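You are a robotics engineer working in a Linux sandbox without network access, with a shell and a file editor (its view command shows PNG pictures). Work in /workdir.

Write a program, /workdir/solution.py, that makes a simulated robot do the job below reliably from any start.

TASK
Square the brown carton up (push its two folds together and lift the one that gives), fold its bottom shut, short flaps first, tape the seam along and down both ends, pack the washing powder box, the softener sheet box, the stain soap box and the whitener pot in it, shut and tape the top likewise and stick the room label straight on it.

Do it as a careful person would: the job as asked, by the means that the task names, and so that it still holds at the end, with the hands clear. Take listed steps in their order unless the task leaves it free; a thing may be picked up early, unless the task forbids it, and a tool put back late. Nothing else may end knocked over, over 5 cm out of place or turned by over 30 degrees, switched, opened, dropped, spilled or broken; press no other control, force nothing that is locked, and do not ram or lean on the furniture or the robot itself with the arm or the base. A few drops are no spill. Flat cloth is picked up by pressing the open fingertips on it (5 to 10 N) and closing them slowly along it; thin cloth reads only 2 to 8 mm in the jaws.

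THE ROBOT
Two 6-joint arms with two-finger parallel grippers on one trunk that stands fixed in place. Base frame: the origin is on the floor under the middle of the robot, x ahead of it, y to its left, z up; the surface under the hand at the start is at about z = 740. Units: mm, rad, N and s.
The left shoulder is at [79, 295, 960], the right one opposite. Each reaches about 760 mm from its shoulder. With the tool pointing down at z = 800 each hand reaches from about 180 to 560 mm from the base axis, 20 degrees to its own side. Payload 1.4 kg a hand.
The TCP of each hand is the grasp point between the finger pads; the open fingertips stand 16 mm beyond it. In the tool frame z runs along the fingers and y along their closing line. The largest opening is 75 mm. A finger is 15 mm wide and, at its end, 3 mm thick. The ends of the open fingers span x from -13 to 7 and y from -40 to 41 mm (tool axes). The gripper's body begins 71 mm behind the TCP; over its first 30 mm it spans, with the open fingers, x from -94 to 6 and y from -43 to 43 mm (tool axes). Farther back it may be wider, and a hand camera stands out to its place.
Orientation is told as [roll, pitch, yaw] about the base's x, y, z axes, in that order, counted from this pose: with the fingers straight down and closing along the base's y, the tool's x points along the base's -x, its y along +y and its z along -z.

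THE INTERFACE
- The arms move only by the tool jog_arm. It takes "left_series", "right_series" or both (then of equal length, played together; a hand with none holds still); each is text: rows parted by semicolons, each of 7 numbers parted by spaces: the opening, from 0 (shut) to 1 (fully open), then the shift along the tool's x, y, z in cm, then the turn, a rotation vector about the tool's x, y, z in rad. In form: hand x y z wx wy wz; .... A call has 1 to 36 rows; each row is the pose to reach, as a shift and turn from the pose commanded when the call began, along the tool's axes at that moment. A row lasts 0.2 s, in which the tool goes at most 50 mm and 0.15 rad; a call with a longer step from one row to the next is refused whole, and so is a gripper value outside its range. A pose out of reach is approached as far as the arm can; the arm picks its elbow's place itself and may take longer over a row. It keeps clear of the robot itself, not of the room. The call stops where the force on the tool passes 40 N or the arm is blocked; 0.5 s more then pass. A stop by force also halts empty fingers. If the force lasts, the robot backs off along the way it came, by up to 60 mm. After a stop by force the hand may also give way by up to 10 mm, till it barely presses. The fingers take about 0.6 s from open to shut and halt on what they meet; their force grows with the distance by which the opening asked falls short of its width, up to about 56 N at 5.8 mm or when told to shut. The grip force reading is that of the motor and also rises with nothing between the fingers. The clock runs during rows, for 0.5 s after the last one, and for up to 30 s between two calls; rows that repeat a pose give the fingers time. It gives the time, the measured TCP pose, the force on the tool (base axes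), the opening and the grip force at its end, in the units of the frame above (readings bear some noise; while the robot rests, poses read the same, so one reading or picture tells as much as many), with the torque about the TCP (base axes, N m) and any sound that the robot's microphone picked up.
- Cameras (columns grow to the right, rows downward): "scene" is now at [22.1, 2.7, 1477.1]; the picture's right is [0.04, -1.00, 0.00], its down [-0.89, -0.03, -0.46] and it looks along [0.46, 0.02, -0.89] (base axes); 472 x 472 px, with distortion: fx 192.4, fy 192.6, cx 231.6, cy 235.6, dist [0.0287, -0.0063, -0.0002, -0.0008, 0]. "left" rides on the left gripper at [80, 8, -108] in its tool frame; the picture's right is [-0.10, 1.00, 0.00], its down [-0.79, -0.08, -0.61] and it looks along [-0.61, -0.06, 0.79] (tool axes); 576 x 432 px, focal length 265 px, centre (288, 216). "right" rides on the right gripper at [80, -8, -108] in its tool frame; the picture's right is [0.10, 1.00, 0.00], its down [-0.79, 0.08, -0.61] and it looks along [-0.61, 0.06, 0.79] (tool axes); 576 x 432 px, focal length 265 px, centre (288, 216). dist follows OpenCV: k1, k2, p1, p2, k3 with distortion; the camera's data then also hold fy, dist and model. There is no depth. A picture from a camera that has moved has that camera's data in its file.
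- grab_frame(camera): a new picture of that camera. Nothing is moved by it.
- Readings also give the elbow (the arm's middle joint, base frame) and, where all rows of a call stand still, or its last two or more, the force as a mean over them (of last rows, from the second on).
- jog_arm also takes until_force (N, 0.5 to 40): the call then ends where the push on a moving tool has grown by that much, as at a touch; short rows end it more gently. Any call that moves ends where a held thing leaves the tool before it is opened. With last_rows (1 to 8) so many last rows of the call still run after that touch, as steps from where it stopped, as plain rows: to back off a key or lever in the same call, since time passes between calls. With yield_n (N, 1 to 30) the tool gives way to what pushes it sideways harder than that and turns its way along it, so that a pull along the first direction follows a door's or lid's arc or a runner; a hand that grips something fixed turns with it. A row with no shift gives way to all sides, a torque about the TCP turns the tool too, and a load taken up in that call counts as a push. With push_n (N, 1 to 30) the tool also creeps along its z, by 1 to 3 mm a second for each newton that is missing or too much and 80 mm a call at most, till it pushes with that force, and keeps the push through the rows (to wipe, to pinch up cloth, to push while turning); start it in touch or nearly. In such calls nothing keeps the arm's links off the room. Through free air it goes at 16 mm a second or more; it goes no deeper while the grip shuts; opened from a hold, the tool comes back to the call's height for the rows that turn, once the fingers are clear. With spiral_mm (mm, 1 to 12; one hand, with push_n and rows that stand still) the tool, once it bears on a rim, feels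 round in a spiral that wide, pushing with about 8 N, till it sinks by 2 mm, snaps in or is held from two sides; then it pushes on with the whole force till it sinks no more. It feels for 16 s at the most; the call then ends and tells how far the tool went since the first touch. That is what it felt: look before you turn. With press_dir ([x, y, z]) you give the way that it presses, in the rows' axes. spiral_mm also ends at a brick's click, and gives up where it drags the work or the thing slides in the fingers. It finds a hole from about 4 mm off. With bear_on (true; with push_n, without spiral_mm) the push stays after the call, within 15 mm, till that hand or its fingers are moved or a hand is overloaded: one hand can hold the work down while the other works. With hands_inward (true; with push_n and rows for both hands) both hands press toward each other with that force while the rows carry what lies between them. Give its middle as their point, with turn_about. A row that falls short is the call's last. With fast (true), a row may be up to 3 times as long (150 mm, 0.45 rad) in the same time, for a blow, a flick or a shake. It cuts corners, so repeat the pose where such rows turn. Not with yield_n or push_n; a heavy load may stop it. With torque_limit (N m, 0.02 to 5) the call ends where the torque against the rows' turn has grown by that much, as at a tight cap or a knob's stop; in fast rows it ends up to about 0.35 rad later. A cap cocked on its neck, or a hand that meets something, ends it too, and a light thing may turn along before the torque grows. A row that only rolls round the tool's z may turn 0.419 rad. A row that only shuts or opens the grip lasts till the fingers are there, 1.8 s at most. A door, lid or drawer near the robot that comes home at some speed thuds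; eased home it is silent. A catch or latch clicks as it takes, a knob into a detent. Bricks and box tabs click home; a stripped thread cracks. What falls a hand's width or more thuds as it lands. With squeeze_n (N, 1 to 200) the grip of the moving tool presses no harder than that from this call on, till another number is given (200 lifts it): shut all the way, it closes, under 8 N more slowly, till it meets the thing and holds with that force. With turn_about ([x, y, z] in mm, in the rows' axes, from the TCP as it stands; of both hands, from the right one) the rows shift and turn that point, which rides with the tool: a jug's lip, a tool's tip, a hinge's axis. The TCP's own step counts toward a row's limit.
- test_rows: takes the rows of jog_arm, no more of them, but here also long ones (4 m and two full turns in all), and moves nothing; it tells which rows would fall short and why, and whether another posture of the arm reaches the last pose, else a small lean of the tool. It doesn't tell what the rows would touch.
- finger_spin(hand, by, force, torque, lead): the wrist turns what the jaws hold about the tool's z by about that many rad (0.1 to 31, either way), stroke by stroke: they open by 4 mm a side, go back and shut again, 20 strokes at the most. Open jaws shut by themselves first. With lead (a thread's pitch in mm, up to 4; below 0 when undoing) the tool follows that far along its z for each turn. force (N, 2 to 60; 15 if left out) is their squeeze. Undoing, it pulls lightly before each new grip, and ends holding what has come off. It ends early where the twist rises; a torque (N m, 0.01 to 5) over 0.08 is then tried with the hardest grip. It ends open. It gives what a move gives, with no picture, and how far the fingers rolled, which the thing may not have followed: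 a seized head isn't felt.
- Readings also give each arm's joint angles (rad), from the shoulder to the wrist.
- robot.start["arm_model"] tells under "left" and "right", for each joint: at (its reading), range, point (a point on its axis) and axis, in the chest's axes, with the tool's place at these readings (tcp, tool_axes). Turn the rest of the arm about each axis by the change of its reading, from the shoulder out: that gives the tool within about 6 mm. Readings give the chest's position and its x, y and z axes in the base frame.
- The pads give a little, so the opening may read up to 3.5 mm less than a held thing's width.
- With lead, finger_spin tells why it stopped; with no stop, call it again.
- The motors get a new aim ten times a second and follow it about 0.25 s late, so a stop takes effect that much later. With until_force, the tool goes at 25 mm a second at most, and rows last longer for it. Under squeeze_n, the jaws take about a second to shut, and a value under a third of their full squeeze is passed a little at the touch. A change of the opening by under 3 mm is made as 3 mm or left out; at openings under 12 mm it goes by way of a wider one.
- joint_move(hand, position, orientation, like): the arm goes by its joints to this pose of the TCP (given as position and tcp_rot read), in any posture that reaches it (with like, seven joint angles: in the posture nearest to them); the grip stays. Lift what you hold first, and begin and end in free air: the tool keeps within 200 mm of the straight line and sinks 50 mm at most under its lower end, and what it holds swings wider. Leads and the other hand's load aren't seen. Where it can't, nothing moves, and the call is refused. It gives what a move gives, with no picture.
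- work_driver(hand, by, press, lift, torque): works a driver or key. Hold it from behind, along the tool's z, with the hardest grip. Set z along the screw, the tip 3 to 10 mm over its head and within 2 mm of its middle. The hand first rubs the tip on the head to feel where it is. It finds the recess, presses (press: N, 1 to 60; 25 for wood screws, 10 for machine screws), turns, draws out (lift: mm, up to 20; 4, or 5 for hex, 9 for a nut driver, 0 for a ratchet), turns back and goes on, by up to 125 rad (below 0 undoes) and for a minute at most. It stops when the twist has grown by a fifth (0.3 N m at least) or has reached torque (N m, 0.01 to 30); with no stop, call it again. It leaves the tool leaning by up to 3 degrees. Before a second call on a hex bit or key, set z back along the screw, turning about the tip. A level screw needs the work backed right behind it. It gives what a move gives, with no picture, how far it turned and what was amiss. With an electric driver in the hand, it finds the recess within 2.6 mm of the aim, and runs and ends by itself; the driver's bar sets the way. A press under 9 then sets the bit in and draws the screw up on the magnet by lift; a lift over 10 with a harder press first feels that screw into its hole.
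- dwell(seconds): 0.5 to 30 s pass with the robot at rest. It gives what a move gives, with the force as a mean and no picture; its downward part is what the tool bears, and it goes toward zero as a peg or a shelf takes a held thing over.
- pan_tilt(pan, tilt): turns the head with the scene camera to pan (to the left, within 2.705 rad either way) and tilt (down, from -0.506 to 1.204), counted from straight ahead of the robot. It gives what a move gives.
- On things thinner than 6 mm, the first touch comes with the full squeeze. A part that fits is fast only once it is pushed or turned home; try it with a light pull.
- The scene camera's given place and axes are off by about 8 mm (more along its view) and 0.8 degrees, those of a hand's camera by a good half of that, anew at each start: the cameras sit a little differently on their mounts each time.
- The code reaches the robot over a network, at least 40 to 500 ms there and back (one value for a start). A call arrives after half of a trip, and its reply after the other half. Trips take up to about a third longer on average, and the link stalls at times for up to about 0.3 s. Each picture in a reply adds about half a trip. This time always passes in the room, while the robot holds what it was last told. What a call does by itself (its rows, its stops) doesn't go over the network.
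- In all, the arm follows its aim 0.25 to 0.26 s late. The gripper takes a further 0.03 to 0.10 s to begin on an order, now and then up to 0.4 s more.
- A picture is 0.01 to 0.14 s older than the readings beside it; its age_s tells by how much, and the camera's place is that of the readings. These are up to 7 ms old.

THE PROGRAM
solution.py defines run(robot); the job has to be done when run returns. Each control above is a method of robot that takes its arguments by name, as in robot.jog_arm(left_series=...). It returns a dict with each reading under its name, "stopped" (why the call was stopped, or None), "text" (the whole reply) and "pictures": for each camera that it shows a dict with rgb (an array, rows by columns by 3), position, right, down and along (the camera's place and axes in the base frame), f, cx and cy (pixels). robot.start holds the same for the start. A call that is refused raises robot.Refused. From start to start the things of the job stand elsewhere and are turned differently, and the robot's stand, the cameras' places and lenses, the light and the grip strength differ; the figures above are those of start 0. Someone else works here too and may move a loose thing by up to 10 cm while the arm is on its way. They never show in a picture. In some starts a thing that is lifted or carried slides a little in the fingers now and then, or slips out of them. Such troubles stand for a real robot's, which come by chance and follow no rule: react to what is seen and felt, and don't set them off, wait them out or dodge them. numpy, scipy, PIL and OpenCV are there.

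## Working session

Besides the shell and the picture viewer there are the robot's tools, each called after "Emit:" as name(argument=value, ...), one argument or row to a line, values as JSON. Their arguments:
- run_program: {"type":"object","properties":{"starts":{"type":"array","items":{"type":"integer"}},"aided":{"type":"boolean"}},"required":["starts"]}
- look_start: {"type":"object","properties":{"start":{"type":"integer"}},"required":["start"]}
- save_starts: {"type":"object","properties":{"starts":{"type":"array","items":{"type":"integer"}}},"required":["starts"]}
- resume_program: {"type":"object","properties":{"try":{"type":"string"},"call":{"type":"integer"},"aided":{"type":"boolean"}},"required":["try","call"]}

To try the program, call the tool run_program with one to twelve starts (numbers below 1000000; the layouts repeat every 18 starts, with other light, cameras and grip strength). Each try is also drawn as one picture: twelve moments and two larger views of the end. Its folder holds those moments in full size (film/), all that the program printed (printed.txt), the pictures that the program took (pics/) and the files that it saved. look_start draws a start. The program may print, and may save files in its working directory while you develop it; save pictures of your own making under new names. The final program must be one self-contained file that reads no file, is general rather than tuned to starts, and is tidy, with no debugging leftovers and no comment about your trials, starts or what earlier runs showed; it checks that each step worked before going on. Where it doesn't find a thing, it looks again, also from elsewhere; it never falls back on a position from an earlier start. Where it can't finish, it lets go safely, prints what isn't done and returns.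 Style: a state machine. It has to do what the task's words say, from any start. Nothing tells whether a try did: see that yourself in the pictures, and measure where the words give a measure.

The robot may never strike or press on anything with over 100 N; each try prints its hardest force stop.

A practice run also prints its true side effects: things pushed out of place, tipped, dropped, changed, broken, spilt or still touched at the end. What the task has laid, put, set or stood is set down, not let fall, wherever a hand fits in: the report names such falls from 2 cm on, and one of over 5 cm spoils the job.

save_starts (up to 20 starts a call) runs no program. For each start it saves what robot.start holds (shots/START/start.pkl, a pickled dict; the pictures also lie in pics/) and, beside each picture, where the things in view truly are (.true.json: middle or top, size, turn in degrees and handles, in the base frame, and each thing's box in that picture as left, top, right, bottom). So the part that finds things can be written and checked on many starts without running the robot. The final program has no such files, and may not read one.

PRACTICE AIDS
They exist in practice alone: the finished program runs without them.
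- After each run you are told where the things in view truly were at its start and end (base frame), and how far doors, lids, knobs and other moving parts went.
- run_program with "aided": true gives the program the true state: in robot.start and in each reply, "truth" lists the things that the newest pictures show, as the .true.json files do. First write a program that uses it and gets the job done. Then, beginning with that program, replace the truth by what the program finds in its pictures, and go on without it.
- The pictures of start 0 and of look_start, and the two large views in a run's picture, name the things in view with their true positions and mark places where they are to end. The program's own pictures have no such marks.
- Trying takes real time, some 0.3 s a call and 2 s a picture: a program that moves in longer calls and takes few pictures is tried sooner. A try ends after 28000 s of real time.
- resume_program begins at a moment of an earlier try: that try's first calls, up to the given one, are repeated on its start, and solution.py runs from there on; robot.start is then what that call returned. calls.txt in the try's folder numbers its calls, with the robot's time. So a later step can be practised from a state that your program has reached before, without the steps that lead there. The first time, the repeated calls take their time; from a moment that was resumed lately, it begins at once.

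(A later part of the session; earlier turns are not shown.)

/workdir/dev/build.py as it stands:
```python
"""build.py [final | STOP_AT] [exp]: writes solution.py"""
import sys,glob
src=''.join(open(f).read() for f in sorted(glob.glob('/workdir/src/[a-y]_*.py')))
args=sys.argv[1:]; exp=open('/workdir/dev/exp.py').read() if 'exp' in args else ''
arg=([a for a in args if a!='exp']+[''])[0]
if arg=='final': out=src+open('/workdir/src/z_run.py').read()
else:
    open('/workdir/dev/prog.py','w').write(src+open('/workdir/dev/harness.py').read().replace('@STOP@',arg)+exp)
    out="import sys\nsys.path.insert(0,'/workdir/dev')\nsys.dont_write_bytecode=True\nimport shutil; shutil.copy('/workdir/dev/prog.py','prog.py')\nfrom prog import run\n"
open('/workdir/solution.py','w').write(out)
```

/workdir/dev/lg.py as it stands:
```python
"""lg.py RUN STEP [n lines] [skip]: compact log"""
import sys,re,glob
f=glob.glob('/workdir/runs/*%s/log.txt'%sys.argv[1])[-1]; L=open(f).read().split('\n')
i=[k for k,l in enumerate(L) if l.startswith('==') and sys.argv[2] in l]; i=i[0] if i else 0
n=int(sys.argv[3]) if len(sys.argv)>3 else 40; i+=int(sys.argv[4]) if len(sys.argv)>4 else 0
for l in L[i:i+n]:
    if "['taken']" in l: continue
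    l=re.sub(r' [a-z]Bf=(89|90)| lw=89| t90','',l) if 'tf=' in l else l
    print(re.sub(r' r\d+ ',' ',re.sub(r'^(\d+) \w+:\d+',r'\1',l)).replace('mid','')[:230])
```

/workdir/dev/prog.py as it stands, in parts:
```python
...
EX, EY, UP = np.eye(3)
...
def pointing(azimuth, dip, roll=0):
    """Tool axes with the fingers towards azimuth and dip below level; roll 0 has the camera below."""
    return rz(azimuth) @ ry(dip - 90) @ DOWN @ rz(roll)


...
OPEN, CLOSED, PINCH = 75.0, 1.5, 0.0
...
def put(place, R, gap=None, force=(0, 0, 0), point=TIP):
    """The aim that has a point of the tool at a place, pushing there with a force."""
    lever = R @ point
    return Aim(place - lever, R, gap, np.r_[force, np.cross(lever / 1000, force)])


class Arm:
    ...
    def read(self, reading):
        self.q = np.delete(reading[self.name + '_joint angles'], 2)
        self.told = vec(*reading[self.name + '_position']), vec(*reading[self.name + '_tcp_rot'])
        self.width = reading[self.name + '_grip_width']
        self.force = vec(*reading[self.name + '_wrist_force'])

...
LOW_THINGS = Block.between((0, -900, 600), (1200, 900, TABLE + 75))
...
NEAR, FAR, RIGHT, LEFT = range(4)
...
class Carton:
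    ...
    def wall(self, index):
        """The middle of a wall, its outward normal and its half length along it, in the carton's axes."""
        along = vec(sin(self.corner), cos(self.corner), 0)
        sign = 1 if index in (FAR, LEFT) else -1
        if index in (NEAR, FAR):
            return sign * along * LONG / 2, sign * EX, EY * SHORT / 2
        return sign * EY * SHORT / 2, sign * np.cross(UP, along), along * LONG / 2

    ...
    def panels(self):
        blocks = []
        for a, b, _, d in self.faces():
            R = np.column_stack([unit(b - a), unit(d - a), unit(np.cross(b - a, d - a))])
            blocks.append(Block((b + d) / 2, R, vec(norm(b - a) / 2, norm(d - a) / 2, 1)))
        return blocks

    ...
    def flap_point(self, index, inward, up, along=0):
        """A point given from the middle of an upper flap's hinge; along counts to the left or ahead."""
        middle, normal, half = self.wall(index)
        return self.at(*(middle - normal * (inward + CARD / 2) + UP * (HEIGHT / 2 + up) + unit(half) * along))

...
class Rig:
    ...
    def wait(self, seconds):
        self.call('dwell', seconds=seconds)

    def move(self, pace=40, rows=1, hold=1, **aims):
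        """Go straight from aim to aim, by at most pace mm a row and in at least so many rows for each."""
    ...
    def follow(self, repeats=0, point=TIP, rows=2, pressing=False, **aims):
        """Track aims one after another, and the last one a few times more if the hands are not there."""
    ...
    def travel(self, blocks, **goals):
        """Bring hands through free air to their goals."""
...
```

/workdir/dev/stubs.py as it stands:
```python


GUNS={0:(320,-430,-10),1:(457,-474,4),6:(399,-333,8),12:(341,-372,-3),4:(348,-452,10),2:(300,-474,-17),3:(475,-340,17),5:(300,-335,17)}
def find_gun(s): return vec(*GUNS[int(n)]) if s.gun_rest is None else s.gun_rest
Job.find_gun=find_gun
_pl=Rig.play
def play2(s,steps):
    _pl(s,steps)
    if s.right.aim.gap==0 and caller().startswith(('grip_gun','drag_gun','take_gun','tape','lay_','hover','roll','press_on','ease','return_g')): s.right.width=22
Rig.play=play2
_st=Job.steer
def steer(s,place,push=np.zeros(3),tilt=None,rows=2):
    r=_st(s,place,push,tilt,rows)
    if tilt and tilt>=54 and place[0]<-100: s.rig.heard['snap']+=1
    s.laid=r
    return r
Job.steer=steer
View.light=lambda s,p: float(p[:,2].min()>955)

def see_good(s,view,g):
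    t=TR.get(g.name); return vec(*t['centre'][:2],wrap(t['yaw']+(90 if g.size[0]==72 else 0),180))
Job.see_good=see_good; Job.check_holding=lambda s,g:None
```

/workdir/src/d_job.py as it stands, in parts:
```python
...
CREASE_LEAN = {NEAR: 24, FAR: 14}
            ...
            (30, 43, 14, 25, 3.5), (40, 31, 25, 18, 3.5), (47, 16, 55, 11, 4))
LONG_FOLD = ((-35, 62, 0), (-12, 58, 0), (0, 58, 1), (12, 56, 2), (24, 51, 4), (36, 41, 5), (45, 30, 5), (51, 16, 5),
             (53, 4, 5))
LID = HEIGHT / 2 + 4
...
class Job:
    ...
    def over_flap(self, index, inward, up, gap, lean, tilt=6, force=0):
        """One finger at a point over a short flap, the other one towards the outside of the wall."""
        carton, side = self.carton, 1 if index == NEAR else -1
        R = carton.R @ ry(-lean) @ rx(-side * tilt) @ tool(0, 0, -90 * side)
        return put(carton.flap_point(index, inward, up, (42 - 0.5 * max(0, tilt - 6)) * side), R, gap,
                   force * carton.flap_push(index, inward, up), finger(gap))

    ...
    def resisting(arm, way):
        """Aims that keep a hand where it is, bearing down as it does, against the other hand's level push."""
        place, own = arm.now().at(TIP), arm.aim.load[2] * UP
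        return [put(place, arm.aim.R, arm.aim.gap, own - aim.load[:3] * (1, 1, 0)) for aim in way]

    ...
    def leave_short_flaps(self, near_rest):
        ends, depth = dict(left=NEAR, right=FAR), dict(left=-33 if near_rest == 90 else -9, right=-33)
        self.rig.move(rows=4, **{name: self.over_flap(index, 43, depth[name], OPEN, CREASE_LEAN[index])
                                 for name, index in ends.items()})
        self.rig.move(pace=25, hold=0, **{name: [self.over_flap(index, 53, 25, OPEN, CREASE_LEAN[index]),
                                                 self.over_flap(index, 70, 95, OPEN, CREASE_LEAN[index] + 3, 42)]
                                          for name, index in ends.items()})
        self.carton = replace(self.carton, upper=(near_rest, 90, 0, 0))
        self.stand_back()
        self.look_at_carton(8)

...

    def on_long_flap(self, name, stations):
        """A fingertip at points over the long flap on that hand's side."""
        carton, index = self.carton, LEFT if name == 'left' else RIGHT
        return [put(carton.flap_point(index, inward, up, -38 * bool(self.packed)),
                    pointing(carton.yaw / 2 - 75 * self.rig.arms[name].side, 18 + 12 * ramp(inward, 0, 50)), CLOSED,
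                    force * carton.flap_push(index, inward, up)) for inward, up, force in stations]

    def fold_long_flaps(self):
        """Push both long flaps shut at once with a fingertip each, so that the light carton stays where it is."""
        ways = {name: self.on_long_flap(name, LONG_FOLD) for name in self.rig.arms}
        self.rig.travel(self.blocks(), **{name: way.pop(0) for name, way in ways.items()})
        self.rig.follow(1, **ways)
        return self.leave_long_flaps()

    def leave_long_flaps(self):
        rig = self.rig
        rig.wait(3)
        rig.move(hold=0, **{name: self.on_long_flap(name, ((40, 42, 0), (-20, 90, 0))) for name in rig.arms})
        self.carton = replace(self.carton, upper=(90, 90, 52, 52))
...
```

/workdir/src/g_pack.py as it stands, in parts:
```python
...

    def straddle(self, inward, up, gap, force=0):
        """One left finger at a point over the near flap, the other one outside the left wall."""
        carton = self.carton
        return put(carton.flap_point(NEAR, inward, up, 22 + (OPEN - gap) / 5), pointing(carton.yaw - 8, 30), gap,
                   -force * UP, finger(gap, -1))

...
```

View /workdir/tmp/labels.png

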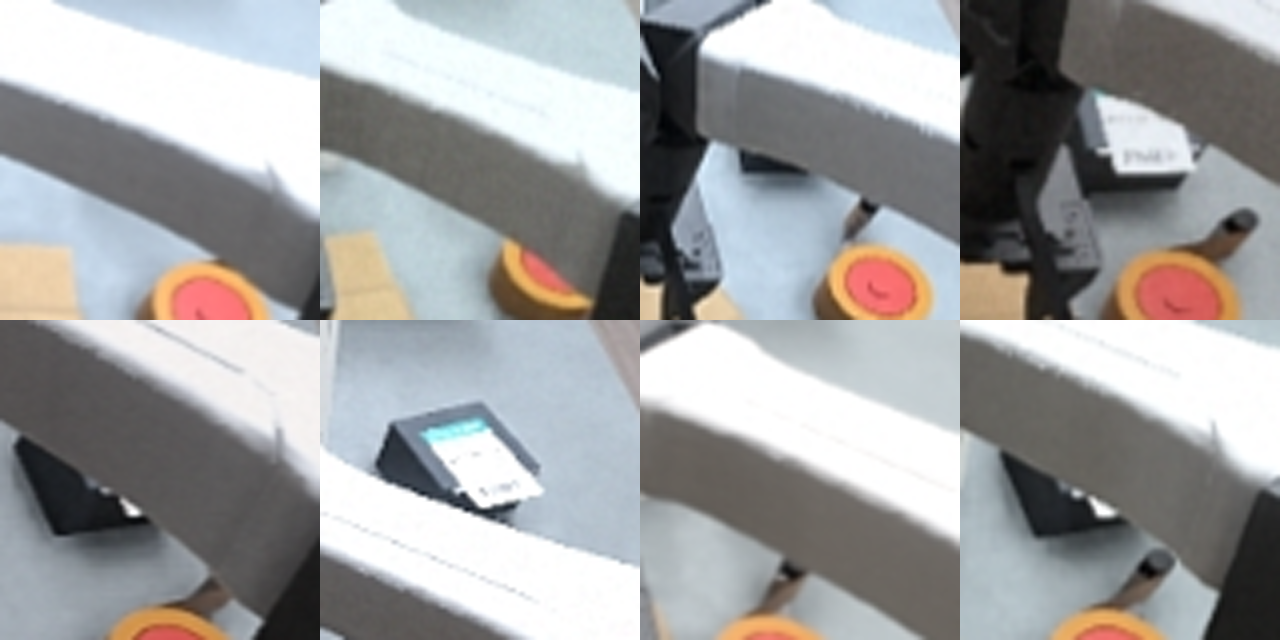

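```bash
cd /workdir && python - <<'E'
import re
s=open('src/d_job.py').read()
s=s.replace('''        self.rig.move(pace=25, hold=0, **{name: [self.over_flap(index, 53, 25, OPEN, CREASE_LEAN[index]),
                                                 self.over_flap(index, 70, 95, OPEN, CREASE_LEAN[index] + 3, 42)]
                                          for name, index in ends.items()})
''','''        self.rig.move(pace=25, hold=0, **{
            name: [self.over_flap(index, inward, up, gap, CREASE_LEAN[index] + lean, tilt) for inward, up, gap, lean, tilt
                   in ((53, 25, OPEN, 0, 6), (70, 95, OPEN, 3, 42), (45, 100, CLOSED, 3, 48))]
            for name, index in ends.items()})
''')
s=s.replace('''LONG_FOLD = ((-35, 62, 0), (-12, 58, 0), (0, 58, 1), (12, 56, 2), (24, 51, 4), (36, 41, 5), (45, 30, 5), (51, 16, 5),
             (53, 4, 5))''','''LONG_FOLD = ((-35, 62, 0), (-12, 60, 0), (0, 60, 2), (12, 59, 4), (24, 54, 5), (36, 44, 5), (45, 31, 5), (51, 16, 5),
             (53, 4, 5))''')
s=s.replace('''    def on_long_flap(self, name, stations):''','''    def on_long_flap(self, name, stations, along=0):''').replace("-38 * bool(self.packed)","along")
s=s.replace('''        return self.leave_long_flaps()

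    def leave_long_flaps(self):
        rig = self.rig
        rig.wait(3)
        rig.move(hold=0, **{name: self.on_long_flap(name, ((40, 42, 0), (-20, 90, 0))) for name in rig.arms})''','''        return self.leave_long_flaps()

    def leave_long_flaps(self, along=0):
        rig = self.rig
        rig.wait(3)
        rig.move(hold=0, **{name: self.on_long_flap(name, ((40, 42, 0), (-20, 90, 0)), along) for name in rig.arms})''')
open('src/d_job.py','w').write(s)
s=open('src/g_pack.py').read()
i=s.index('    def straddle')
s=s[:i]+'''    def on_near_flap(self, up, force=0):
        """The left fingers on the near flap, so close to its hinge that they come to bear on the wall."""
        carton = self.carton
        return put(carton.flap_point(NEAR, 28, up, 33), pointing(carton.yaw - 8, 30), CLOSED, -force * UP)

    def fold_long_top_flaps(self):
        """Fold the long flaps one by one. The other hand keeps what is folded down and the carton in its place."""
        rig, along = self.rig, -60
        way = self.on_long_flap('right', LONG_FOLD + ((45, 4, 10), (42, 4, 16)), along)
        rig.travel([LOW_THINGS] + self.carton.panels(), left=self.on_near_flap(95), right=way.pop(0))
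        rig.move(pace=25, hold=0, left=self.on_near_flap(42))
        rig.follow(left=[self.on_near_flap(*station) for station in ((24, 2), (10, 6), (-3, 11), (-8, 16))],
                   pressing=True)
        rig.follow(right=way[:-2], left=self.resisting(self.left, way[:-2]))
        rig.follow(right=way[-2:], pressing=True)
        rig.move(pace=25, hold=0, left=[self.on_near_flap(5), self.on_near_flap(95)])
        self.carton = replace(self.carton, upper=(90, 90, 90, 0))
        way = self.on_long_flap('left', LONG_FOLD, along)
        rig.travel([LOW_THINGS] + self.carton.panels(), left=way.pop(0))
        rig.follow(1, left=way, right=self.resisting(self.right, way))
        return self.leave_long_flaps(along)
'''
open('src/g_pack.py','w').write(s)
E
python dev/build.py; for s in 4 0; do BOX=1 FROM=fold_short_flaps python dev/dry2.py $s | grep -v "stow_good\|pick_good" | cut -c1-200 | awk '!s[$1]++ || /plan|TROUBLE/' | tail -45; done
```

```text
    plan take_uppe:1245 ['right'] spare -2
    fold_long:1382 l box 2; r box 2
    leave_lon:1388 l box 0; r box 0; arms 53
    tape_far_:1594 l box 3
    press_on:1538 l box 1
    press_on:1539 l box 1
    roll:1553 l box 1
    ease:1545 r box 1; l box 1
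    hover:1532 r box 5
    tape_seam:1613 l box 1; arms 47
    tape_seam:1619 l box 1
    tape_near:1635 l box 1
    tape_near:1639 l box 1
    tape_near:1643 l box 1
    tip_over:1687 l box 0; r box 0
    tip_over:1689 l box 1; r box 1
    swing_up:1262 r box 5
    turn_upri:1707 r box 1
    bend_near:1715 l ik -0.03@15/17 [0.74, 0.69, 0.97, 1.56, 1.41, -1.09]
    fold_long:1890 r box 3
    fold_long:1891 r box 0; arms 44
    fold_long:1892 arms 52
    fold_long:1896 l box 2; r box 0
    plan take_uppe:1245 ['right'] spare -2
    fold_long:1382 l box 2; r box 2
    leave_lon:1388 l box 0; r box 0; arms 53
    tape_far_:1594 l box 3
    press_on:1538 l box 1
    press_on:1539 l box 1
    roll:1553 l box 1
    ease:1545 r box 1; l box 1
    hover:1532 r box 5
    tape_seam:1613 l box 1; arms 47
    tape_seam:1619 l box 1
    tape_near:1635 l box 1
    tape_near:1639 l box 1
    tape_near:1643 l box 1
    tip_over:1687 l box 0; r box 0
    tip_over:1689 l box 1; r box 1
    swing_up:1262 r box 5
    turn_upri:1707 r box 1
    bend_near:1715 l ik -0.03@15/17 [0.74, 0.69, 0.97, 1.56, 1.41, -1.09]
    fold_long:1890 r box 3
    fold_long:1891 r box 0; arms 44
    fold_long:1892 arms 52
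    fold_long:1896 l box 2; r box 0
```

Emit:
run_program(
  starts=[1,4,7,9,13,16],
  aided=true,
)

```text
start 1: the program ran to its end; ended at 257 s after 122 calls; force stops 0; side effects: kit carton right is still touched; kit carton left bottom is still touched; kit carton right bottom is still touched; picture: runs/114_start1/film.png
truly, at the start (base frame, mm): washing powder box middle [496.0, 240.0, 760.0], turned -41.0 degrees; brown carton inside top [380.0, -67.0, 818.0], turned -83.0 degrees; softener sheet box middle [551.0, 305.0, 757.0], turned -41.0 degrees; stain soap box middle [577.0, 402.0, 757.0], turned -41.0 degrees; whitener pot middle [643.0, 346.0, 764.0], turned -41.0 degrees; room label middle [680.0, -435.0, 815.0], turned -94.0 degrees; brown carton left bottom flap middle [336.0, -37.0, 748.0], turned to 0.0 degrees (shut 90.0, open 0.0); brown carton front bottom flap middle [337.0, -72.0, 742.0], turned to 0.0 degrees (shut 90.0, open 0.0); brown carton left wall middle [418.0, -27.0, 748.0], turned to 2.0 degrees (shut 90.0, open 0.0); brown carton back bottom flap middle [355.0, -221.0, 751.0], turned to 0.0 degrees (shut 90.0, open 0.0); brown carton back wall middle [441.0, -210.0, 751.0], turned to 178.0 degrees (shut 90.0, open 0.0); brown carton left top flap middle [499.0, -16.0, 748.0], turned to 0.0 degrees (shut 90.0, open 0.0); brown carton front top flap middle [508.0, -50.0, 742.0], turned to 0.0 degrees (shut 90.0, open 0.0); brown carton back top flap middle [527.0, -199.0, 751.0], turned to 0.0 degrees (shut 90.0, open 0.0); goods tray middle [553.0, 307.0, 746.0], turned -41.0 degrees; red tape gun middle [457.0, -474.0, 769.0], turned 4.0 degrees
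truly, at the end (base frame, mm): brown carton middle [390.0, 37.0, 864.0], turned 178.0 degrees; washing powder box middle [496.0, 240.0, 760.0], turned -41.0 degrees; softener sheet box middle [551.0, 305.0, 757.0], turned -41.0 degrees; stain soap box middle [577.0, 402.0, 757.0], turned -41.0 degrees; whitener pot middle [643.0, 346.0, 764.0], turned -41.0 degrees; room label middle [680.0, -435.0, 815.0], turned -94.0 degrees; brown carton right bottom flap middle [283.0, -37.0, 873.0], turned to 155.6 degrees (shut 90.0, open 0.0); brown carton right wall middle [268.0, -34.0, 864.0], turned to 83.8 degrees (shut 90.0, open 0.0); brown carton left bottom flap middle [464.0, -39.0, 935.0], turned to 46.1 degrees (shut 90.0, open 0.0); brown carton left wall middle [491.0, -43.0, 864.0], turned to 83.8 degrees (shut 90.0, open 0.0); brown carton right top flap middle [268.0, -34.0, 782.0], turned to 1.1 degrees (shut 90.0, open 0.0); brown carton front bottom flap middle [390.0, 40.0, 950.0], turned to -3.9 degrees (shut 90.0, open 0.0); brown carton back bottom flap middle [369.0, -115.0, 950.0], turned to 0.0 degrees (shut 90.0, open 0.0); brown carton back wall middle [369.0, -115.0, 864.0], turned to 96.2 degrees (shut 90.0, open 0.0); brown carton front top flap middle [390.0, 37.0, 778.0], turned to 0.5 degrees (shut 90.0, open 0.0); brown carton left top flap middle [491.0, -43.0, 782.0], turned to 0.0 degrees (shut 90.0, open 0.0)
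truly, parts that move: brown carton left bottom flap turns from 90 (shut) to 0 (open) degrees: 0 at the start, -18.7 to 49.1 on the way, 46.1 at the end; brown carton front bottom flap turns from 90 (shut) to 0 (open) degrees: 0 at the start, -15.2 to 0 on the way, -3.9 at the end; brown carton left wall turns from 90 (shut) to 0 (open) degrees: 2 at the start, 2 to 135 on the way, 83.8 at the end; brown carton back bottom flap turns from 90 (shut) to 0 (open) degrees: 0 at the start, 0 to 0 on the way, 0 at the end; brown carton back wall turns from 90 (shut) to 0 (open) degrees: 178 at the start, 45 to 178 on the way, 96.2 at the end; brown carton left top flap turns from 90 (shut) to 0 (open) degrees: 0 at the start, 0 to 0 on the way, 0 at the end; brown carton front top flap turns from 90 (shut) to 0 (open) degrees: 0 at the start, -1.1 to 3.2 on the way, 0.5 at the end; brown carton back top flap turns from 90 (shut) to 0 (open) degrees: 0 at the start, 0 to 0 on the way, -0 at the end
fold_short_flaps: something is in the way of a hand
TROUBLE 122 fold_short_flaps something is in the way of a hand mid(379,-38,864) y178 t90 fBf=-3 lBf=45 lw=83 rBf=155
get_ready@0 calibrate@5 place_flat@38 open_carton@55 stand_up@79 square_up@86 fold_short_flaps@96 end@122 clock 257 real 344 mid(379,-38,864) y178 t90 fBf=-3 lBf=45 lw=83 rBf=155

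start 4: the program ran to its end; ended at 236 s after 117 calls; force stops 0; side effects: kit carton right is still touched; kit carton left bottom is still touched; kit carton right bottom is still touched; picture: runs/114_start4/film.png
truly, at the start (base frame, mm): brown carton middle [338.0, -48.0, 742.0], turned -110.0 degrees; washing powder box middle [328.0, 229.0, 760.0], turned 9.0 degrees; brown carton inside top [299.0, -34.0, 818.0], turned -110.0 degrees; softener sheet box middle [315.0, 313.0, 757.0], turned 9.0 degrees; stain soap box middle [259.0, 397.0, 757.0], turned 9.0 degrees; whitener pot middle [344.0, 410.0, 764.0], turned 9.0 degrees; room label middle [580.0, -457.0, 815.0], turned -79.0 degrees; brown carton left wall middle [350.0, -15.0, 748.0], turned to 2.0 degrees (shut 90.0, open 0.0); brown carton back wall middle [287.0, -189.0, 751.0], turned to 178.0 degrees (shut 90.0, open 0.0); brown carton front bottom flap middle [257.0, -19.0, 742.0], turned to 0.0 degrees (shut 90.0, open 0.0); brown carton left bottom flap middle [273.0, 13.0, 748.0], turned to 0.0 degrees (shut 90.0, open 0.0); brown carton front top flap middle [419.0, -78.0, 742.0], turned to 0.0 degrees (shut 90.0, open 0.0); brown carton left top flap middle [428.0, -43.0, 748.0], turned to 0.0 degrees (shut 90.0, open 0.0); brown carton back bottom flap middle [206.0, -160.0, 751.0], turned to 0.0 degrees (shut 90.0, open 0.0); brown carton back top flap middle [368.0, -219.0, 751.0], turned to 0.0 degrees (shut 90.0, open 0.0); goods tray middle [315.0, 316.0, 746.0], turned 9.0 degrees
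truly, at the end (base frame, mm): brown carton middle [394.0, 25.0, 864.0], turned 176.0 degrees; washing powder box middle [328.0, 229.0, 760.0], turned 9.0 degrees; brown carton inside top [389.0, -52.0, 906.0], turned 176.0 degrees; room label middle [580.0, -457.0, 815.0], turned -79.0 degrees; brown carton right bottom flap middle [287.0, -47.0, 874.0], turned to 153.1 degrees (shut 90.0, open 0.0); brown carton right wall middle [270.0, -44.0, 864.0], turned to 84.4 degrees (shut 90.0, open 0.0); brown carton left bottom flap middle [465.0, -54.0, 933.0], turned to 48.5 degrees (shut 90.0, open 0.0); brown carton left wall middle [493.0, -58.0, 864.0], turned to 84.4 degrees (shut 90.0, open 0.0); brown carton right top flap middle [271.0, -44.0, 782.0], turned to 1.1 degrees (shut 90.0, open 0.0); brown carton front bottom flap middle [394.0, 27.0, 950.0], turned to -2.7 degrees (shut 90.0, open 0.0); brown carton back bottom flap middle [370.0, -128.0, 950.0], turned to -1.4 degrees (shut 90.0, open 0.0); brown carton back wall middle [370.0, -127.0, 864.0], turned to 95.6 degrees (shut 90.0, open 0.0); brown carton front top flap middle [394.0, 25.0, 778.0], turned to 0.3 degrees (shut 90.0, open 0.0); brown carton left top flap middle [493.0, -58.0, 782.0], turned to 0.0 degrees (shut 90.0, open 0.0); brown carton back top flap middle [370.0, -127.0, 778.0], turned to 0.5 degrees (shut 90.0, open 0.0); carton leaflet middle [664.0, -112.0, 873.0], turned -88.0 degrees
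truly, parts that move: brown carton left wall turns from 90 (shut) to 0 (open) degrees: 2 at the start, 2 to 135 on the way, 84.4 at the end; brown carton back wall turns from 90 (shut) to 0 (open) degrees: 178 at the start, 45 to 178 on the way, 95.6 at the end; brown carton front bottom flap turns from 90 (shut) to 0 (open) degrees: 0 at the start, -13.3 to 0.1 on the way, -2.7 at the end; brown carton left bottom flap turns from 90 (shut) to 0 (open) degrees: 0 at the start, -18.1 to 48.5 on the way, 48.5 at the end; brown carton front top flap turns from 90 (shut) to 0 (open) degrees: 0 at the start, -0.2 to 1.9 on the way, 0.3 at the end; brown carton left top flap turns from 90 (shut) to 0 (open) degrees: 0 at the start, 0 to 0 on the way, 0 at the end; brown carton back bottom flap turns from 90 (shut) to 0 (open) degrees: 0 at the start, -3 to 0 on the way, -1.4 at the end; brown carton back top flap turns from 90 (shut) to 0 (open) degrees: 0 at the start, 0 to 0.5 on the way, 0.5 at the end
fold_short_flaps: something is in the way of a hand
TROUBLE 117 fold_short_flaps something is in the way of a hand mid(382,-51,864) y176 t90 fBf=-2 lBf=48 lw=84 rBf=153
get_ready@0 calibrate@5 place_flat@40 open_carton@49 stand_up@73 square_up@80 fold_short_flaps@90 end@117 clock 236 real 334 mid(382,-51,864) y176 t90 fBf=-2 lBf=48 lw=84 rBf=153

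start 7: the program ran to its end; ended at 264 s after 122 calls; force stops 0; side effects: kit carton right is still touched; kit carton left bottom is still touched; picture: runs/114_start7/film.png
truly, at the start (base frame, mm): brown carton middle [410.0, -59.0, 742.0], turned -76.0 degrees; washing powder box middle [344.0, 316.0, 760.0], turned -125.0 degrees; brown carton inside top [369.0, -69.0, 818.0], turned -76.0 degrees; softener sheet box middle [413.0, 267.0, 757.0], turned -125.0 degrees; stain soap box middle [512.0, 249.0, 757.0], turned -125.0 degrees; whitener pot middle [463.0, 179.0, 764.0], turned -125.0 degrees; room label middle [641.0, -505.0, 815.0], turned -79.0 degrees; brown carton left bottom flap middle [322.0, -44.0, 748.0], turned to 0.0 degrees (shut 90.0, open 0.0); brown carton front bottom flap middle [326.0, -79.0, 742.0], turned to 0.0 degrees (shut 90.0, open 0.0); brown carton left wall middle [402.0, -25.0, 748.0], turned to 2.0 degrees (shut 90.0, open 0.0); brown carton back bottom flap middle [362.0, -225.0, 751.0], turned to 0.0 degrees (shut 90.0, open 0.0); brown carton back wall middle [446.0, -204.0, 751.0], turned to 178.0 degrees (shut 90.0, open 0.0); goods tray middle [416.0, 265.0, 746.0], turned -125.0 degrees; brown carton left top flap middle [482.0, -5.0, 748.0], turned to 0.0 degrees (shut 90.0, open 0.0); brown carton front top flap middle [494.0, -38.0, 742.0], turned to 0.0 degrees (shut 90.0, open 0.0); brown carton back top flap middle [530.0, -184.0, 751.0], turned to 0.0 degrees (shut 90.0, open 0.0)
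truly, at the end (base frame, mm): brown carton middle [407.0, 28.0, 864.0], turned 173.0 degrees; washing powder box middle [344.0, 316.0, 760.0], turned -125.0 degrees; brown carton inside top [398.0, -48.0, 906.0], turned 173.0 degrees; softener sheet box middle [413.0, 267.0, 757.0], turned -125.0 degrees; stain soap box middle [512.0, 249.0, 757.0], turned -125.0 degrees; whitener pot middle [463.0, 179.0, 764.0], turned -125.0 degrees; brown carton right bottom flap middle [300.0, -37.0, 876.0], turned to 148.3 degrees (shut 90.0, open 0.0); brown carton right wall middle [281.0, -33.0, 864.0], turned to 85.1 degrees (shut 90.0, open 0.0); brown carton left bottom flap middle [476.0, -55.0, 935.0], turned to 46.0 degrees (shut 90.0, open 0.0); brown carton left wall middle [503.0, -61.0, 864.0], turned to 85.1 degrees (shut 90.0, open 0.0); brown carton right top flap middle [282.0, -33.0, 782.0], turned to 1.1 degrees (shut 90.0, open 0.0); brown carton front bottom flap middle [408.0, 29.0, 950.0], turned to -1.5 degrees (shut 90.0, open 0.0); brown carton back bottom flap middle [376.0, -123.0, 950.0], turned to -1.4 degrees (shut 90.0, open 0.0); brown carton back wall middle [376.0, -122.0, 864.0], turned to 94.9 degrees (shut 90.0, open 0.0); brown carton front top flap middle [407.0, 28.0, 778.0], turned to 0.4 degrees (shut 90.0, open 0.0); brown carton left top flap middle [503.0, -61.0, 782.0], turned to 0.0 degrees (shut 90.0, open 0.0)
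truly, parts that move: brown carton left bottom flap turns from 90 (shut) to 0 (open) degrees: 0 at the start, -18.7 to 48.4 on the way, 46 at the end; brown carton front bottom flap turns from 90 (shut) to 0 (open) degrees: 0 at the start, -12.9 to 0 on the way, -1.5 at the end; brown carton left wall turns from 90 (shut) to 0 (open) degrees: 2 at the start, 2 to 135 on the way, 85.1 at the end; brown carton back bottom flap turns from 90 (shut) to 0 (open) degrees: 0 at the start, -4.7 to 0 on the way, -1.4 at the end; brown carton back wall turns from 90 (shut) to 0 (open) degrees: 178 at the start, 45 to 178 on the way, 94.9 at the end; brown carton left top flap turns from 90 (shut) to 0 (open) degrees: 0 at the start, 0 to 0.1 on the way, 0 at the end; brown carton front top flap turns from 90 (shut) to 0 (open) degrees: 0 at the start, -0.1 to 1.3 on the way, 0.4 at the end; brown carton back top flap turns from 90 (shut) to 0 (open) degrees: 0 at the start, -0.1 to 2.8 on the way, 2.8 at the end
fold_short_flaps: something is in the way of a hand
TROUBLE 122 fold_short_flaps something is in the way of a hand mid(391,-47,864) y173 t90 lBf=47 lw=85 rBf=148
get_ready@0 calibrate@5 place_flat@37 open_carton@54 stand_up@78 square_up@85 fold_short_flaps@95 end@122 clock 263 real 358 mid(391,-47,864) y173 t90 lBf=47 lw=85 rBf=148

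start 9: the program ran to its end; ended at 242 s after 119 calls; force stops 0; side effects: kit carton right is still touched; kit carton left bottom is still touched; kit carton right bottom is still touched; picture: runs/114_start9/film.png
truly, at the start (base frame, mm): brown carton middle [299.0, 5.0, 742.0], turned -90.0 degrees; washing powder box middle [227.0, 293.0, 760.0], turned -71.0 degrees; brown carton inside top [257.0, 5.0, 818.0], turned -90.0 degrees; softener sheet box middle [307.0, 320.0, 757.0], turned -71.0 degrees; stain soap box middle [379.0, 390.0, 757.0], turned -71.0 degrees; whitener pot middle [407.0, 309.0, 764.0], turned -71.0 degrees; room label middle [519.0, -370.0, 815.0], turned -90.0 degrees; brown carton left wall middle [299.0, 40.0, 748.0], turned to 2.0 degrees (shut 90.0, open 0.0); brown carton left bottom flap middle [217.0, 40.0, 748.0], turned to 0.0 degrees (shut 90.0, open 0.0); brown carton front bottom flap middle [213.0, 5.0, 742.0], turned to 0.0 degrees (shut 90.0, open 0.0); brown carton left top flap middle [382.0, 40.0, 748.0], turned to 0.0 degrees (shut 90.0, open 0.0); brown carton front top flap middle [386.0, 5.0, 742.0], turned to 0.0 degrees (shut 90.0, open 0.0); brown carton back wall middle [299.0, -145.0, 751.0], turned to 178.0 degrees (shut 90.0, open 0.0); brown carton back bottom flap middle [213.0, -145.0, 751.0], turned to 0.0 degrees (shut 90.0, open 0.0); brown carton back top flap middle [386.0, -145.0, 751.0], turned to 0.0 degrees (shut 90.0, open 0.0); goods tray middle [310.0, 321.0, 746.0], turned -71.0 degrees
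truly, at the end (base frame, mm): brown carton middle [378.0, 23.0, 864.0], turned 178.0 degrees; washing powder box middle [227.0, 293.0, 760.0], turned -71.0 degrees; brown carton inside top [375.0, -54.0, 906.0], turned 178.0 degrees; whitener pot middle [407.0, 309.0, 764.0], turned -71.0 degrees; room label middle [519.0, -370.0, 815.0], turned -90.0 degrees; brown carton right bottom flap middle [277.0, -52.0, 876.0], turned to 148.8 degrees (shut 90.0, open 0.0); brown carton right wall middle [258.0, -50.0, 864.0], turned to 85.4 degrees (shut 90.0, open 0.0); brown carton left bottom flap middle [447.0, -53.0, 924.0], turned to 66.1 degrees (shut 90.0, open 0.0); brown carton left wall middle [481.0, -57.0, 864.0], turned to 85.4 degrees (shut 90.0, open 0.0); brown carton right top flap middle [258.0, -50.0, 782.0], turned to 1.2 degrees (shut 90.0, open 0.0); brown carton back bottom flap middle [361.0, -131.0, 950.0], turned to -1.5 degrees (shut 90.0, open 0.0); brown carton front bottom flap middle [378.0, 26.0, 950.0], turned to -4.9 degrees (shut 90.0, open 0.0); brown carton back wall middle [361.0, -130.0, 864.0], turned to 94.6 degrees (shut 90.0, open 0.0); brown carton front top flap middle [377.0, 24.0, 778.0], turned to -1.3 degrees (shut 90.0, open 0.0); brown carton left top flap middle [481.0, -57.0, 781.0], turned to 0.1 degrees (shut 90.0, open 0.0); brown carton back top flap middle [361.0, -128.0, 778.0], turned to 3.0 degrees (shut 90.0, open 0.0)
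truly, parts that move: brown carton left wall turns from 90 (shut) to 0 (open) degrees: 2 at the start, 2 to 135 on the way, 85.4 at the end; brown carton left bottom flap turns from 90 (shut) to 0 (open) degrees: 0 at the start, -18.8 to 66.1 on the way, 66.1 at the end; brown carton front bottom flap turns from 90 (shut) to 0 (open) degrees: 0 at the start, -14.6 to 0 on the way, -4.9 at the end; brown carton left top flap turns from 90 (shut) to 0 (open) degrees: 0 at the start, 0 to 0.1 on the way, 0.1 at the end; brown carton front top flap turns from 90 (shut) to 0 (open) degrees: 0 at the start, -1.3 to 2.2 on the way, -1.3 at the end; brown carton back wall turns from 90 (shut) to 0 (open) degrees: 178 at the start, 45 to 178 on the way, 94.6 at the end; brown carton back bottom flap turns from 90 (shut) to 0 (open) degrees: 0 at the start, -2.2 to 0 on the way, -1.5 at the end; brown carton back top flap turns from 90 (shut) to 0 (open) degrees: 0 at the start, 0 to 3 on the way, 3 at the end
fold_short_flaps: something is in the way of a hand
TROUBLE 119 fold_short_flaps something is in the way of a hand mid(369,-53,864) y178 t90 fBf=-4 lBf=66 lw=85 rBf=148
get_ready@0 calibrate@6 place_flat@40 open_carton@48 stand_up@72 square_up@79 fold_short_flaps@90 end@119 clock 242 real 334 mid(369,-53,864) y178 t90 fBf=-4 lBf=66 lw=85 rBf=148

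start 13: the program ran to its end; ended at 222 s after 107 calls; force stops 0; side effects: kit carton right is still touched; kit carton left bottom is still touched; picture: runs/114_start13/film.png
truly, at the start (base frame, mm): brown carton middle [390.0, -6.0, 742.0], turned -92.0 degrees; washing powder box middle [384.0, 212.0, 760.0], turned -20.0 degrees; brown carton inside top [348.0, -5.0, 818.0], turned -92.0 degrees; softener sheet box middle [413.0, 292.0, 757.0], turned -20.0 degrees; stain soap box middle [404.0, 392.0, 757.0], turned -20.0 degrees; whitener pot middle [485.0, 363.0, 764.0], turned -20.0 degrees; room label middle [628.0, -446.0, 815.0], turned -79.0 degrees; brown carton back bottom flap middle [299.0, -153.0, 751.0], turned to 0.0 degrees (shut 90.0, open 0.0); brown carton front bottom flap middle [304.0, -3.0, 742.0], turned to 0.0 degrees (shut 90.0, open 0.0); brown carton left bottom flap middle [309.0, 32.0, 748.0], turned to 0.0 degrees (shut 90.0, open 0.0); brown carton back wall middle [385.0, -156.0, 751.0], turned to 178.0 degrees (shut 90.0, open 0.0); brown carton left wall middle [392.0, 29.0, 748.0], turned to 2.0 degrees (shut 90.0, open 0.0); goods tray middle [414.0, 295.0, 746.0], turned -20.0 degrees; brown carton back top flap middle [471.0, -159.0, 751.0], turned to 0.0 degrees (shut 90.0, open 0.0); brown carton front top flap middle [477.0, -9.0, 742.0], turned to 0.0 degrees (shut 90.0, open 0.0); brown carton left top flap middle [474.0, 26.0, 748.0], turned to 0.0 degrees (shut 90.0, open 0.0)
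truly, at the end (base frame, mm): brown carton middle [387.0, 39.0, 864.0], turned -178.0 degrees; whitener pot middle [485.0, 363.0, 764.0], turned -20.0 degrees; room label middle [628.0, -446.0, 815.0], turned -79.0 degrees; brown carton right bottom flap middle [289.0, -42.0, 875.0], turned to 151.2 degrees (shut 90.0, open 0.0); brown carton right wall middle [271.0, -41.0, 864.0], turned to 84.7 degrees (shut 90.0, open 0.0); brown carton left bottom flap middle [468.0, -33.0, 935.0], turned to 44.5 degrees (shut 90.0, open 0.0); brown carton left wall middle [494.0, -34.0, 864.0], turned to 84.7 degrees (shut 90.0, open 0.0); brown carton right top flap middle [271.0, -40.0, 782.0], turned to 1.1 degrees (shut 90.0, open 0.0); brown carton front bottom flap middle [387.0, 40.0, 950.0], turned to -1.8 degrees (shut 90.0, open 0.0); brown carton back bottom flap middle [378.0, -114.0, 950.0], turned to -0.0 degrees (shut 90.0, open 0.0); brown carton back wall middle [378.0, -114.0, 864.0], turned to 95.3 degrees (shut 90.0, open 0.0); brown carton front top flap middle [387.0, 39.0, 778.0], turned to 1.0 degrees (shut 90.0, open 0.0); brown carton left top flap middle [494.0, -34.0, 782.0], turned to 0.0 degrees (shut 90.0, open 0.0); brown carton back top flap middle [378.0, -113.0, 778.0], turned to 1.9 degrees (shut 90.0, open 0.0); carton leaflet middle [748.0, -42.0, 873.0], turned -105.0 degrees; goods tray middle [414.0, 295.0, 746.0], turned -20.0 degrees
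truly, parts that move: brown carton back bottom flap turns from 90 (shut) to 0 (open) degrees: 0 at the start, 0 to 0 on the way, -0 at the end; brown carton front bottom flap turns from 90 (shut) to 0 (open) degrees: 0 at the start, -14.8 to 0.2 on the way, -1.8 at the end; brown carton left bottom flap turns from 90 (shut) to 0 (open) degrees: 0 at the start, -19.1 to 44.5 on the way, 44.5 at the end; brown carton back wall turns from 90 (shut) to 0 (open) degrees: 178 at the start, 45 to 178 on the way, 95.3 at the end; brown carton left wall turns from 90 (shut) to 0 (open) degrees: 2 at the start, 2 to 135 on the way, 84.7 at the end; brown carton back top flap turns from 90 (shut) to 0 (open) degrees: 0 at the start, 0 to 1.9 on the way, 1.9 at the end; brown carton front top flap turns from 90 (shut) to 0 (open) degrees: 0 at the start, -0.3 to 2.8 on the way, 1 at the end; brown carton left top flap turns from 90 (shut) to 0 (open) degrees: 0 at the start, 0 to 0 on the way, 0 at the end
fold_short_flaps: something is in the way of a hand
TROUBLE 107 fold_short_flaps something is in the way of a hand mid(382,-37,864) y-178 t90 lBf=44 lw=84 rBf=151
get_ready@0 calibrate@6 place_flat@39 open_carton@39 stand_up@63 square_up@70 fold_short_flaps@80 end@107 clock 222 real 317 mid(382,-37,864) y-178 t90 lBf=44 lw=84 rBf=151

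start 16: the program ran to its end; ended at 99 s after 38 calls; force stops 0; side effects: none; picture: runs/114_start16/film.png
truly, at the start (base frame, mm): brown carton middle [456.0, -47.0, 742.0], turned -105.0 degrees; washing powder box middle [554.0, 195.0, 760.0], turned 40.0 degrees; brown carton inside top [415.0, -36.0, 818.0], turned -105.0 degrees; softener sheet box middle [499.0, 261.0, 757.0], turned 40.0 degrees; stain soap box middle [408.0, 303.0, 757.0], turned 40.0 degrees; whitener pot middle [474.0, 358.0, 764.0], turned 40.0 degrees; room label middle [721.0, -442.0, 815.0], turned -113.0 degrees; brown carton back bottom flap middle [333.0, -169.0, 751.0], turned to 0.0 degrees (shut 90.0, open 0.0); brown carton front bottom flap middle [373.0, -25.0, 742.0], turned to 0.0 degrees (shut 90.0, open 0.0); brown carton left bottom flap middle [385.0, 8.0, 748.0], turned to 0.0 degrees (shut 90.0, open 0.0); brown carton back wall middle [417.0, -192.0, 751.0], turned to 178.0 degrees (shut 90.0, open 0.0); brown carton left wall middle [465.0, -13.0, 748.0], turned to 2.0 degrees (shut 90.0, open 0.0); brown carton back top flap middle [500.0, -214.0, 751.0], turned to 0.0 degrees (shut 90.0, open 0.0); brown carton front top flap middle [539.0, -70.0, 742.0], turned to 0.0 degrees (shut 90.0, open 0.0); brown carton left top flap middle [545.0, -35.0, 748.0], turned to 0.0 degrees (shut 90.0, open 0.0); goods tray middle [497.0, 263.0, 746.0], turned 40.0 degrees
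truly, at the end (base frame, mm): washing powder box middle [554.0, 195.0, 760.0], turned 40.0 degrees; brown carton inside top [415.0, -36.0, 818.0], turned -105.0 degrees; softener sheet box middle [499.0, 261.0, 757.0], turned 40.0 degrees; stain soap box middle [408.0, 303.0, 757.0], turned 40.0 degrees; whitener pot middle [474.0, 358.0, 764.0], turned 40.0 degrees; room label middle [721.0, -442.0, 815.0], turned -113.0 degrees; red tape gun middle [474.0, -422.0, 769.0], turned 11.0 degrees; brown carton right bottom flap middle [328.0, -204.0, 744.0], turned to -0.0 degrees (shut 90.0, open 0.0); brown carton right wall middle [408.0, -226.0, 744.0], turned to 2.0 degrees (shut 90.0, open 0.0); brown carton back bottom flap middle [333.0, -169.0, 751.0], turned to 0.0 degrees (shut 90.0, open 0.0); brown carton back wall middle [417.0, -192.0, 751.0], turned to 178.0 degrees (shut 90.0, open 0.0); brown carton right top flap middle [487.0, -247.0, 744.0], turned to -0.0 degrees (shut 90.0, open 0.0); goods tray middle [497.0, 263.0, 746.0], turned 40.0 degrees
truly, parts that move: brown carton back bottom flap turns from 90 (shut) to 0 (open) degrees: 0 at the start, 0 to 0 on the way, 0 at the end; brown carton front bottom flap turns from 90 (shut) to 0 (open) degrees: 0 at the start, 0 to 0 on the way, 0 at the end; brown carton left bottom flap turns from 90 (shut) to 0 (open) degrees: 0 at the start, 0 to 0 on the way, 0 at the end; brown carton back wall turns from 90 (shut) to 0 (open) degrees: 178 at the start, 178 to 178 on the way, 178 at the end; brown carton left wall turns from 90 (shut) to 0 (open) degrees: 2 at the start, 2 to 2 on the way, 2 at the end; brown carton back top flap turns from 90 (shut) to 0 (open) degrees: 0 at the start, 0 to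 0 on the way, 0 at the end; brown carton front top flap turns from 90 (shut) to 0 (open) degrees: 0 at the start, 0 to 0 on the way, 0 at the end; brown carton left top flap turns from 90 (shut) to 0 (open) degrees: 0 at the start, 0 to 0 on the way, 0 at the end
calibrate: the carton was moved
TROUBLE 38 calibrate the carton was moved B(417,-192,751) R(408,-226,744) 
get_ready@0 calibrate@5 end@38 clock 99 real 102 B(417,-192,751) R(408,-226,744)
```

```bash
cd /workdir; python dev/lg.py 114_start4 fold_short_flaps 40; python dev/lg.py 114_start9 fold_short_flaps 40 18; grep -n "fit" runs/114_start16/log.txt | cut -c1-250
```

```text
== 90 fold_short_flaps clock 201
91 l[213,1,950] e[-3,0,-1] w75 F3 (390,-43,864) y-177 t89 lw=87
92 l[242,4,947] e[0,2,-1] w75 F3 r[504,-12,953] e[0,0,0] w3 F13 (389,-43,864) y-177 t90 lw=86
93 l[254,1,946] e[-3,1,-2] w74 F10 r[503,-11,952] e[-1,0,0] w3 F15 (389,-45,864) y-176 t90 lw=84 rBf=10
94 l[266,-3,944] e[-5,-3,-3] w74 F10 r[504,-11,951] e[-1,0,-1] w3 F4 (391,-47,864) y-175 t90 lw=83 rBf=20
95 l[279,0,939] e[-5,-3,-3] w74 F9 r[505,-11,953] e[0,0,-1] w3 F6 (392,-46,864) y-176 t90 lw=84 rBf=34
96 l[291,2,929] e[-4,-2,-2] w75 F9 r[506,-10,953] e[2,2,0] w3 F13 (393,-44,865) y-176 t89 bBf=-2 lw=84 rBf=50
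97 l[298,2,915] e[-3,-2,1] w75 F9 r[507,-10,953] e[4,2,0] w3 F13 (395,-44,864) y-176 t89 bBf=-3 lw=86 rBf=66
98 l[301,2,903] e[1,-2,7] w75 F10 r[507,-12,953] e[6,1,-1] w3 F13 (396,-45,864) y-176 t90 bBf=-2 lw=87 rBf=78
99 l[292,3,867] e[-3,0,-7] w75 F6 r[508,-12,953] e[9,1,0] w3 F8 (396,-44,864) y-177 t90 lw=87 rBf=120
100 l[285,3,858] e[-7,1,-8] w75 F7 r[507,-13,953] e[10,-1,-1] w3 F11 (395,-44,864) y-177 t90 lw=87 rBf=133
101 l[290,4,861] e[-6,2,-9] w55 F4 r[504,-13,952] e[9,-1,-1] w3 F8 (390,-44,864) y-177 t90 lw=86 rBf=135
102 l[291,4,865] e[-4,4,-9] w40 F4 r[501,-12,952] e[6,-1,-1] w3 F7 (387,-42,864) y-177 t90 lw=86 rBf=138
  # 103 ['stopped in row 2 (left hand): the held thing left the tool; the commanded pose is now the measured one']
104 l[285,1,870] e[-7,2,-8] w24 F5 r[501,-11,955] e[4,0,1] w3 F9 (387,-45,869) y-176 t89 lw=84 rBf=156
105 l[286,0,871] e[-8,1,-8] w24 F6 r[501,-11,956] e[2,1,3] w3 F10 (388,-45,870) y-176 t89 lBf=2 lw=84 rBf=156
106 dwell  (388,-45,870) y-176 t89 lBf=2 lw=84 rBf=156
107 r[502,-11,955] e[0,0,-1] w30 F6 (391,-45,869) y-177 t91 lw=84 rBf=156
108 r[511,-77,990] e[11,-5,-8] w30 F3 (391,-45,869) y-177 t91 lw=84 rBf=156
109 r[531,-59,975] e[-1,3,4] w14 F7 (391,-45,869) y-177 t91 lw=84 rBf=156
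110 r[523,-65,967] e[7,-2,-4] w14 F12 l[288,4,872] e[-8,4,-8] w24 F7 (389,-43,869) y-178 t92 lw=83 rBf=156
111 r[498,-65,968] e[3,-3,-4] w13 F12 l[291,6,873] e[-7,7,-8] w24 F10 (389,-45,866) y179 t90 lBf=14 lw=83 rBf=156
112 r[486,-68,962] e[4,-6,-5] w13 F14 l[292,4,873] e[-5,8,-7] w24 F12 (389,-48,865) y178 t90 lBf=24 lw=83 rBf=156
113 r[479,-68,958] e[9,-6,-2] w13 F13 l[290,3,873] e[-4,9,-6] w24 F10 (387,-48,864) y178 t90 lBf=29 lw=83 rBf=156
114 r[474,-67,957] e[12,-1,9] w13 F6 l[288,4,874] e[-6,10,-5] w24 F10 (385,-48,864) y179 t90 lBf=32 lw=83 rBf=156
115 r[481,-68,945] e[15,3,15] w25 F9 l[287,3,873] e[-7,11,-4] w24 F10 (384,-49,864) y178 t90 lBf=39 lw=83 rBf=156
116 r[499,-71,937] e[29,7,27] w54 F9 l[285,1,872] e[-11,10,-5] w23 F12 (382,-51,864) y176 t90 fBf=-2 lBf=46 lw=84 rBf=153
117 r[514,-71,933] e[51,9,52] w74 F13 l[284,1,871] e[-15,10,-6] w24 F8 (382,-51,864) y176 t90 fBf=-2 lBf=48 lw=84 rBf=153
TROUBLE something is in the way of a hand

108 r[493,-12,955] e[0,-1,0] w30 F7 (378,-46,866) y-177 t91 lBf=-4 lw=86 rBf=151
109 r[504,-78,991] e[10,-5,-7] w30 F3 (378,-46,866) y-177 t91 lBf=-4 lw=86 rBf=151
110 r[519,-68,969] e[-3,0,-2] w14 F5 (379,-46,866) y-177 t91 lBf=-4 lw=85 rBf=151
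111 r[512,-71,967] e[6,-3,-4] w14 F10 l[278,1,872] e[-4,4,-5] w26 F8 (376,-45,866) y-178 t92 lw=84 rBf=151
112 r[489,-73,968] e[3,-5,-5] w13 F12 l[279,1,870] e[-4,6,-7] w26 F10 (375,-47,867) y-179 t91 lBf=12 lw=84 rBf=151
113 r[472,-77,960] e[0,-9,-8] w13 F12 l[278,3,870] e[-4,10,-9] w26 F13 (373,-49,865) y179 t89 lBf=23 lw=84 rBf=151
114 r[469,-75,959] e[6,-7,-3] w13 F9 l[277,5,871] e[-6,15,-9] w26 F12 (372,-47,865) y178 t90 lBf=26 lw=84 rBf=151
115 r[464,-75,956] e[8,-4,7] w13 F8 l[275,0,871] e[-9,15,-10] w25 F11 (369,-49,864) y-180 t90 lBf=29 lw=84 rBf=151
  # 116 ['stopped in row 1 (left hand): the held thing left the tool; the commanded pose is now the measured one']
117 r[469,-74,945] e[8,2,13] w25 F8 l[275,-3,873] e[-12,13,-8] w25 F11 (369,-51,864) y-180 t90 lBf=38 lw=84 rBf=151
118 r[484,-76,938] e[17,7,27] w54 F10 l[274,-3,873] e[-16,13,-8] w25 F10 (369,-52,864) y179 t90 lBf=49 lw=84 rBf=151
119 r[488,-79,932] e[25,9,50] w74 F19 l[275,-3,873] e[-18,13,-8] w26 F10 (369,-53,864) y178 t90 fBf=-4 lBf=66 lw=85 rBf=148
TROUBLE something is in the way of a hand

6:   fit find_flat:994 [ 435.9 -124.8  -14.6] 22 / 46 mid(436,-119,746) y-105 t0 
23:   fit find_flat:994 [ 440.5 -125.6  -16.7] 26 / 46 B(417,-192,751) R(408,-226,744) 
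```

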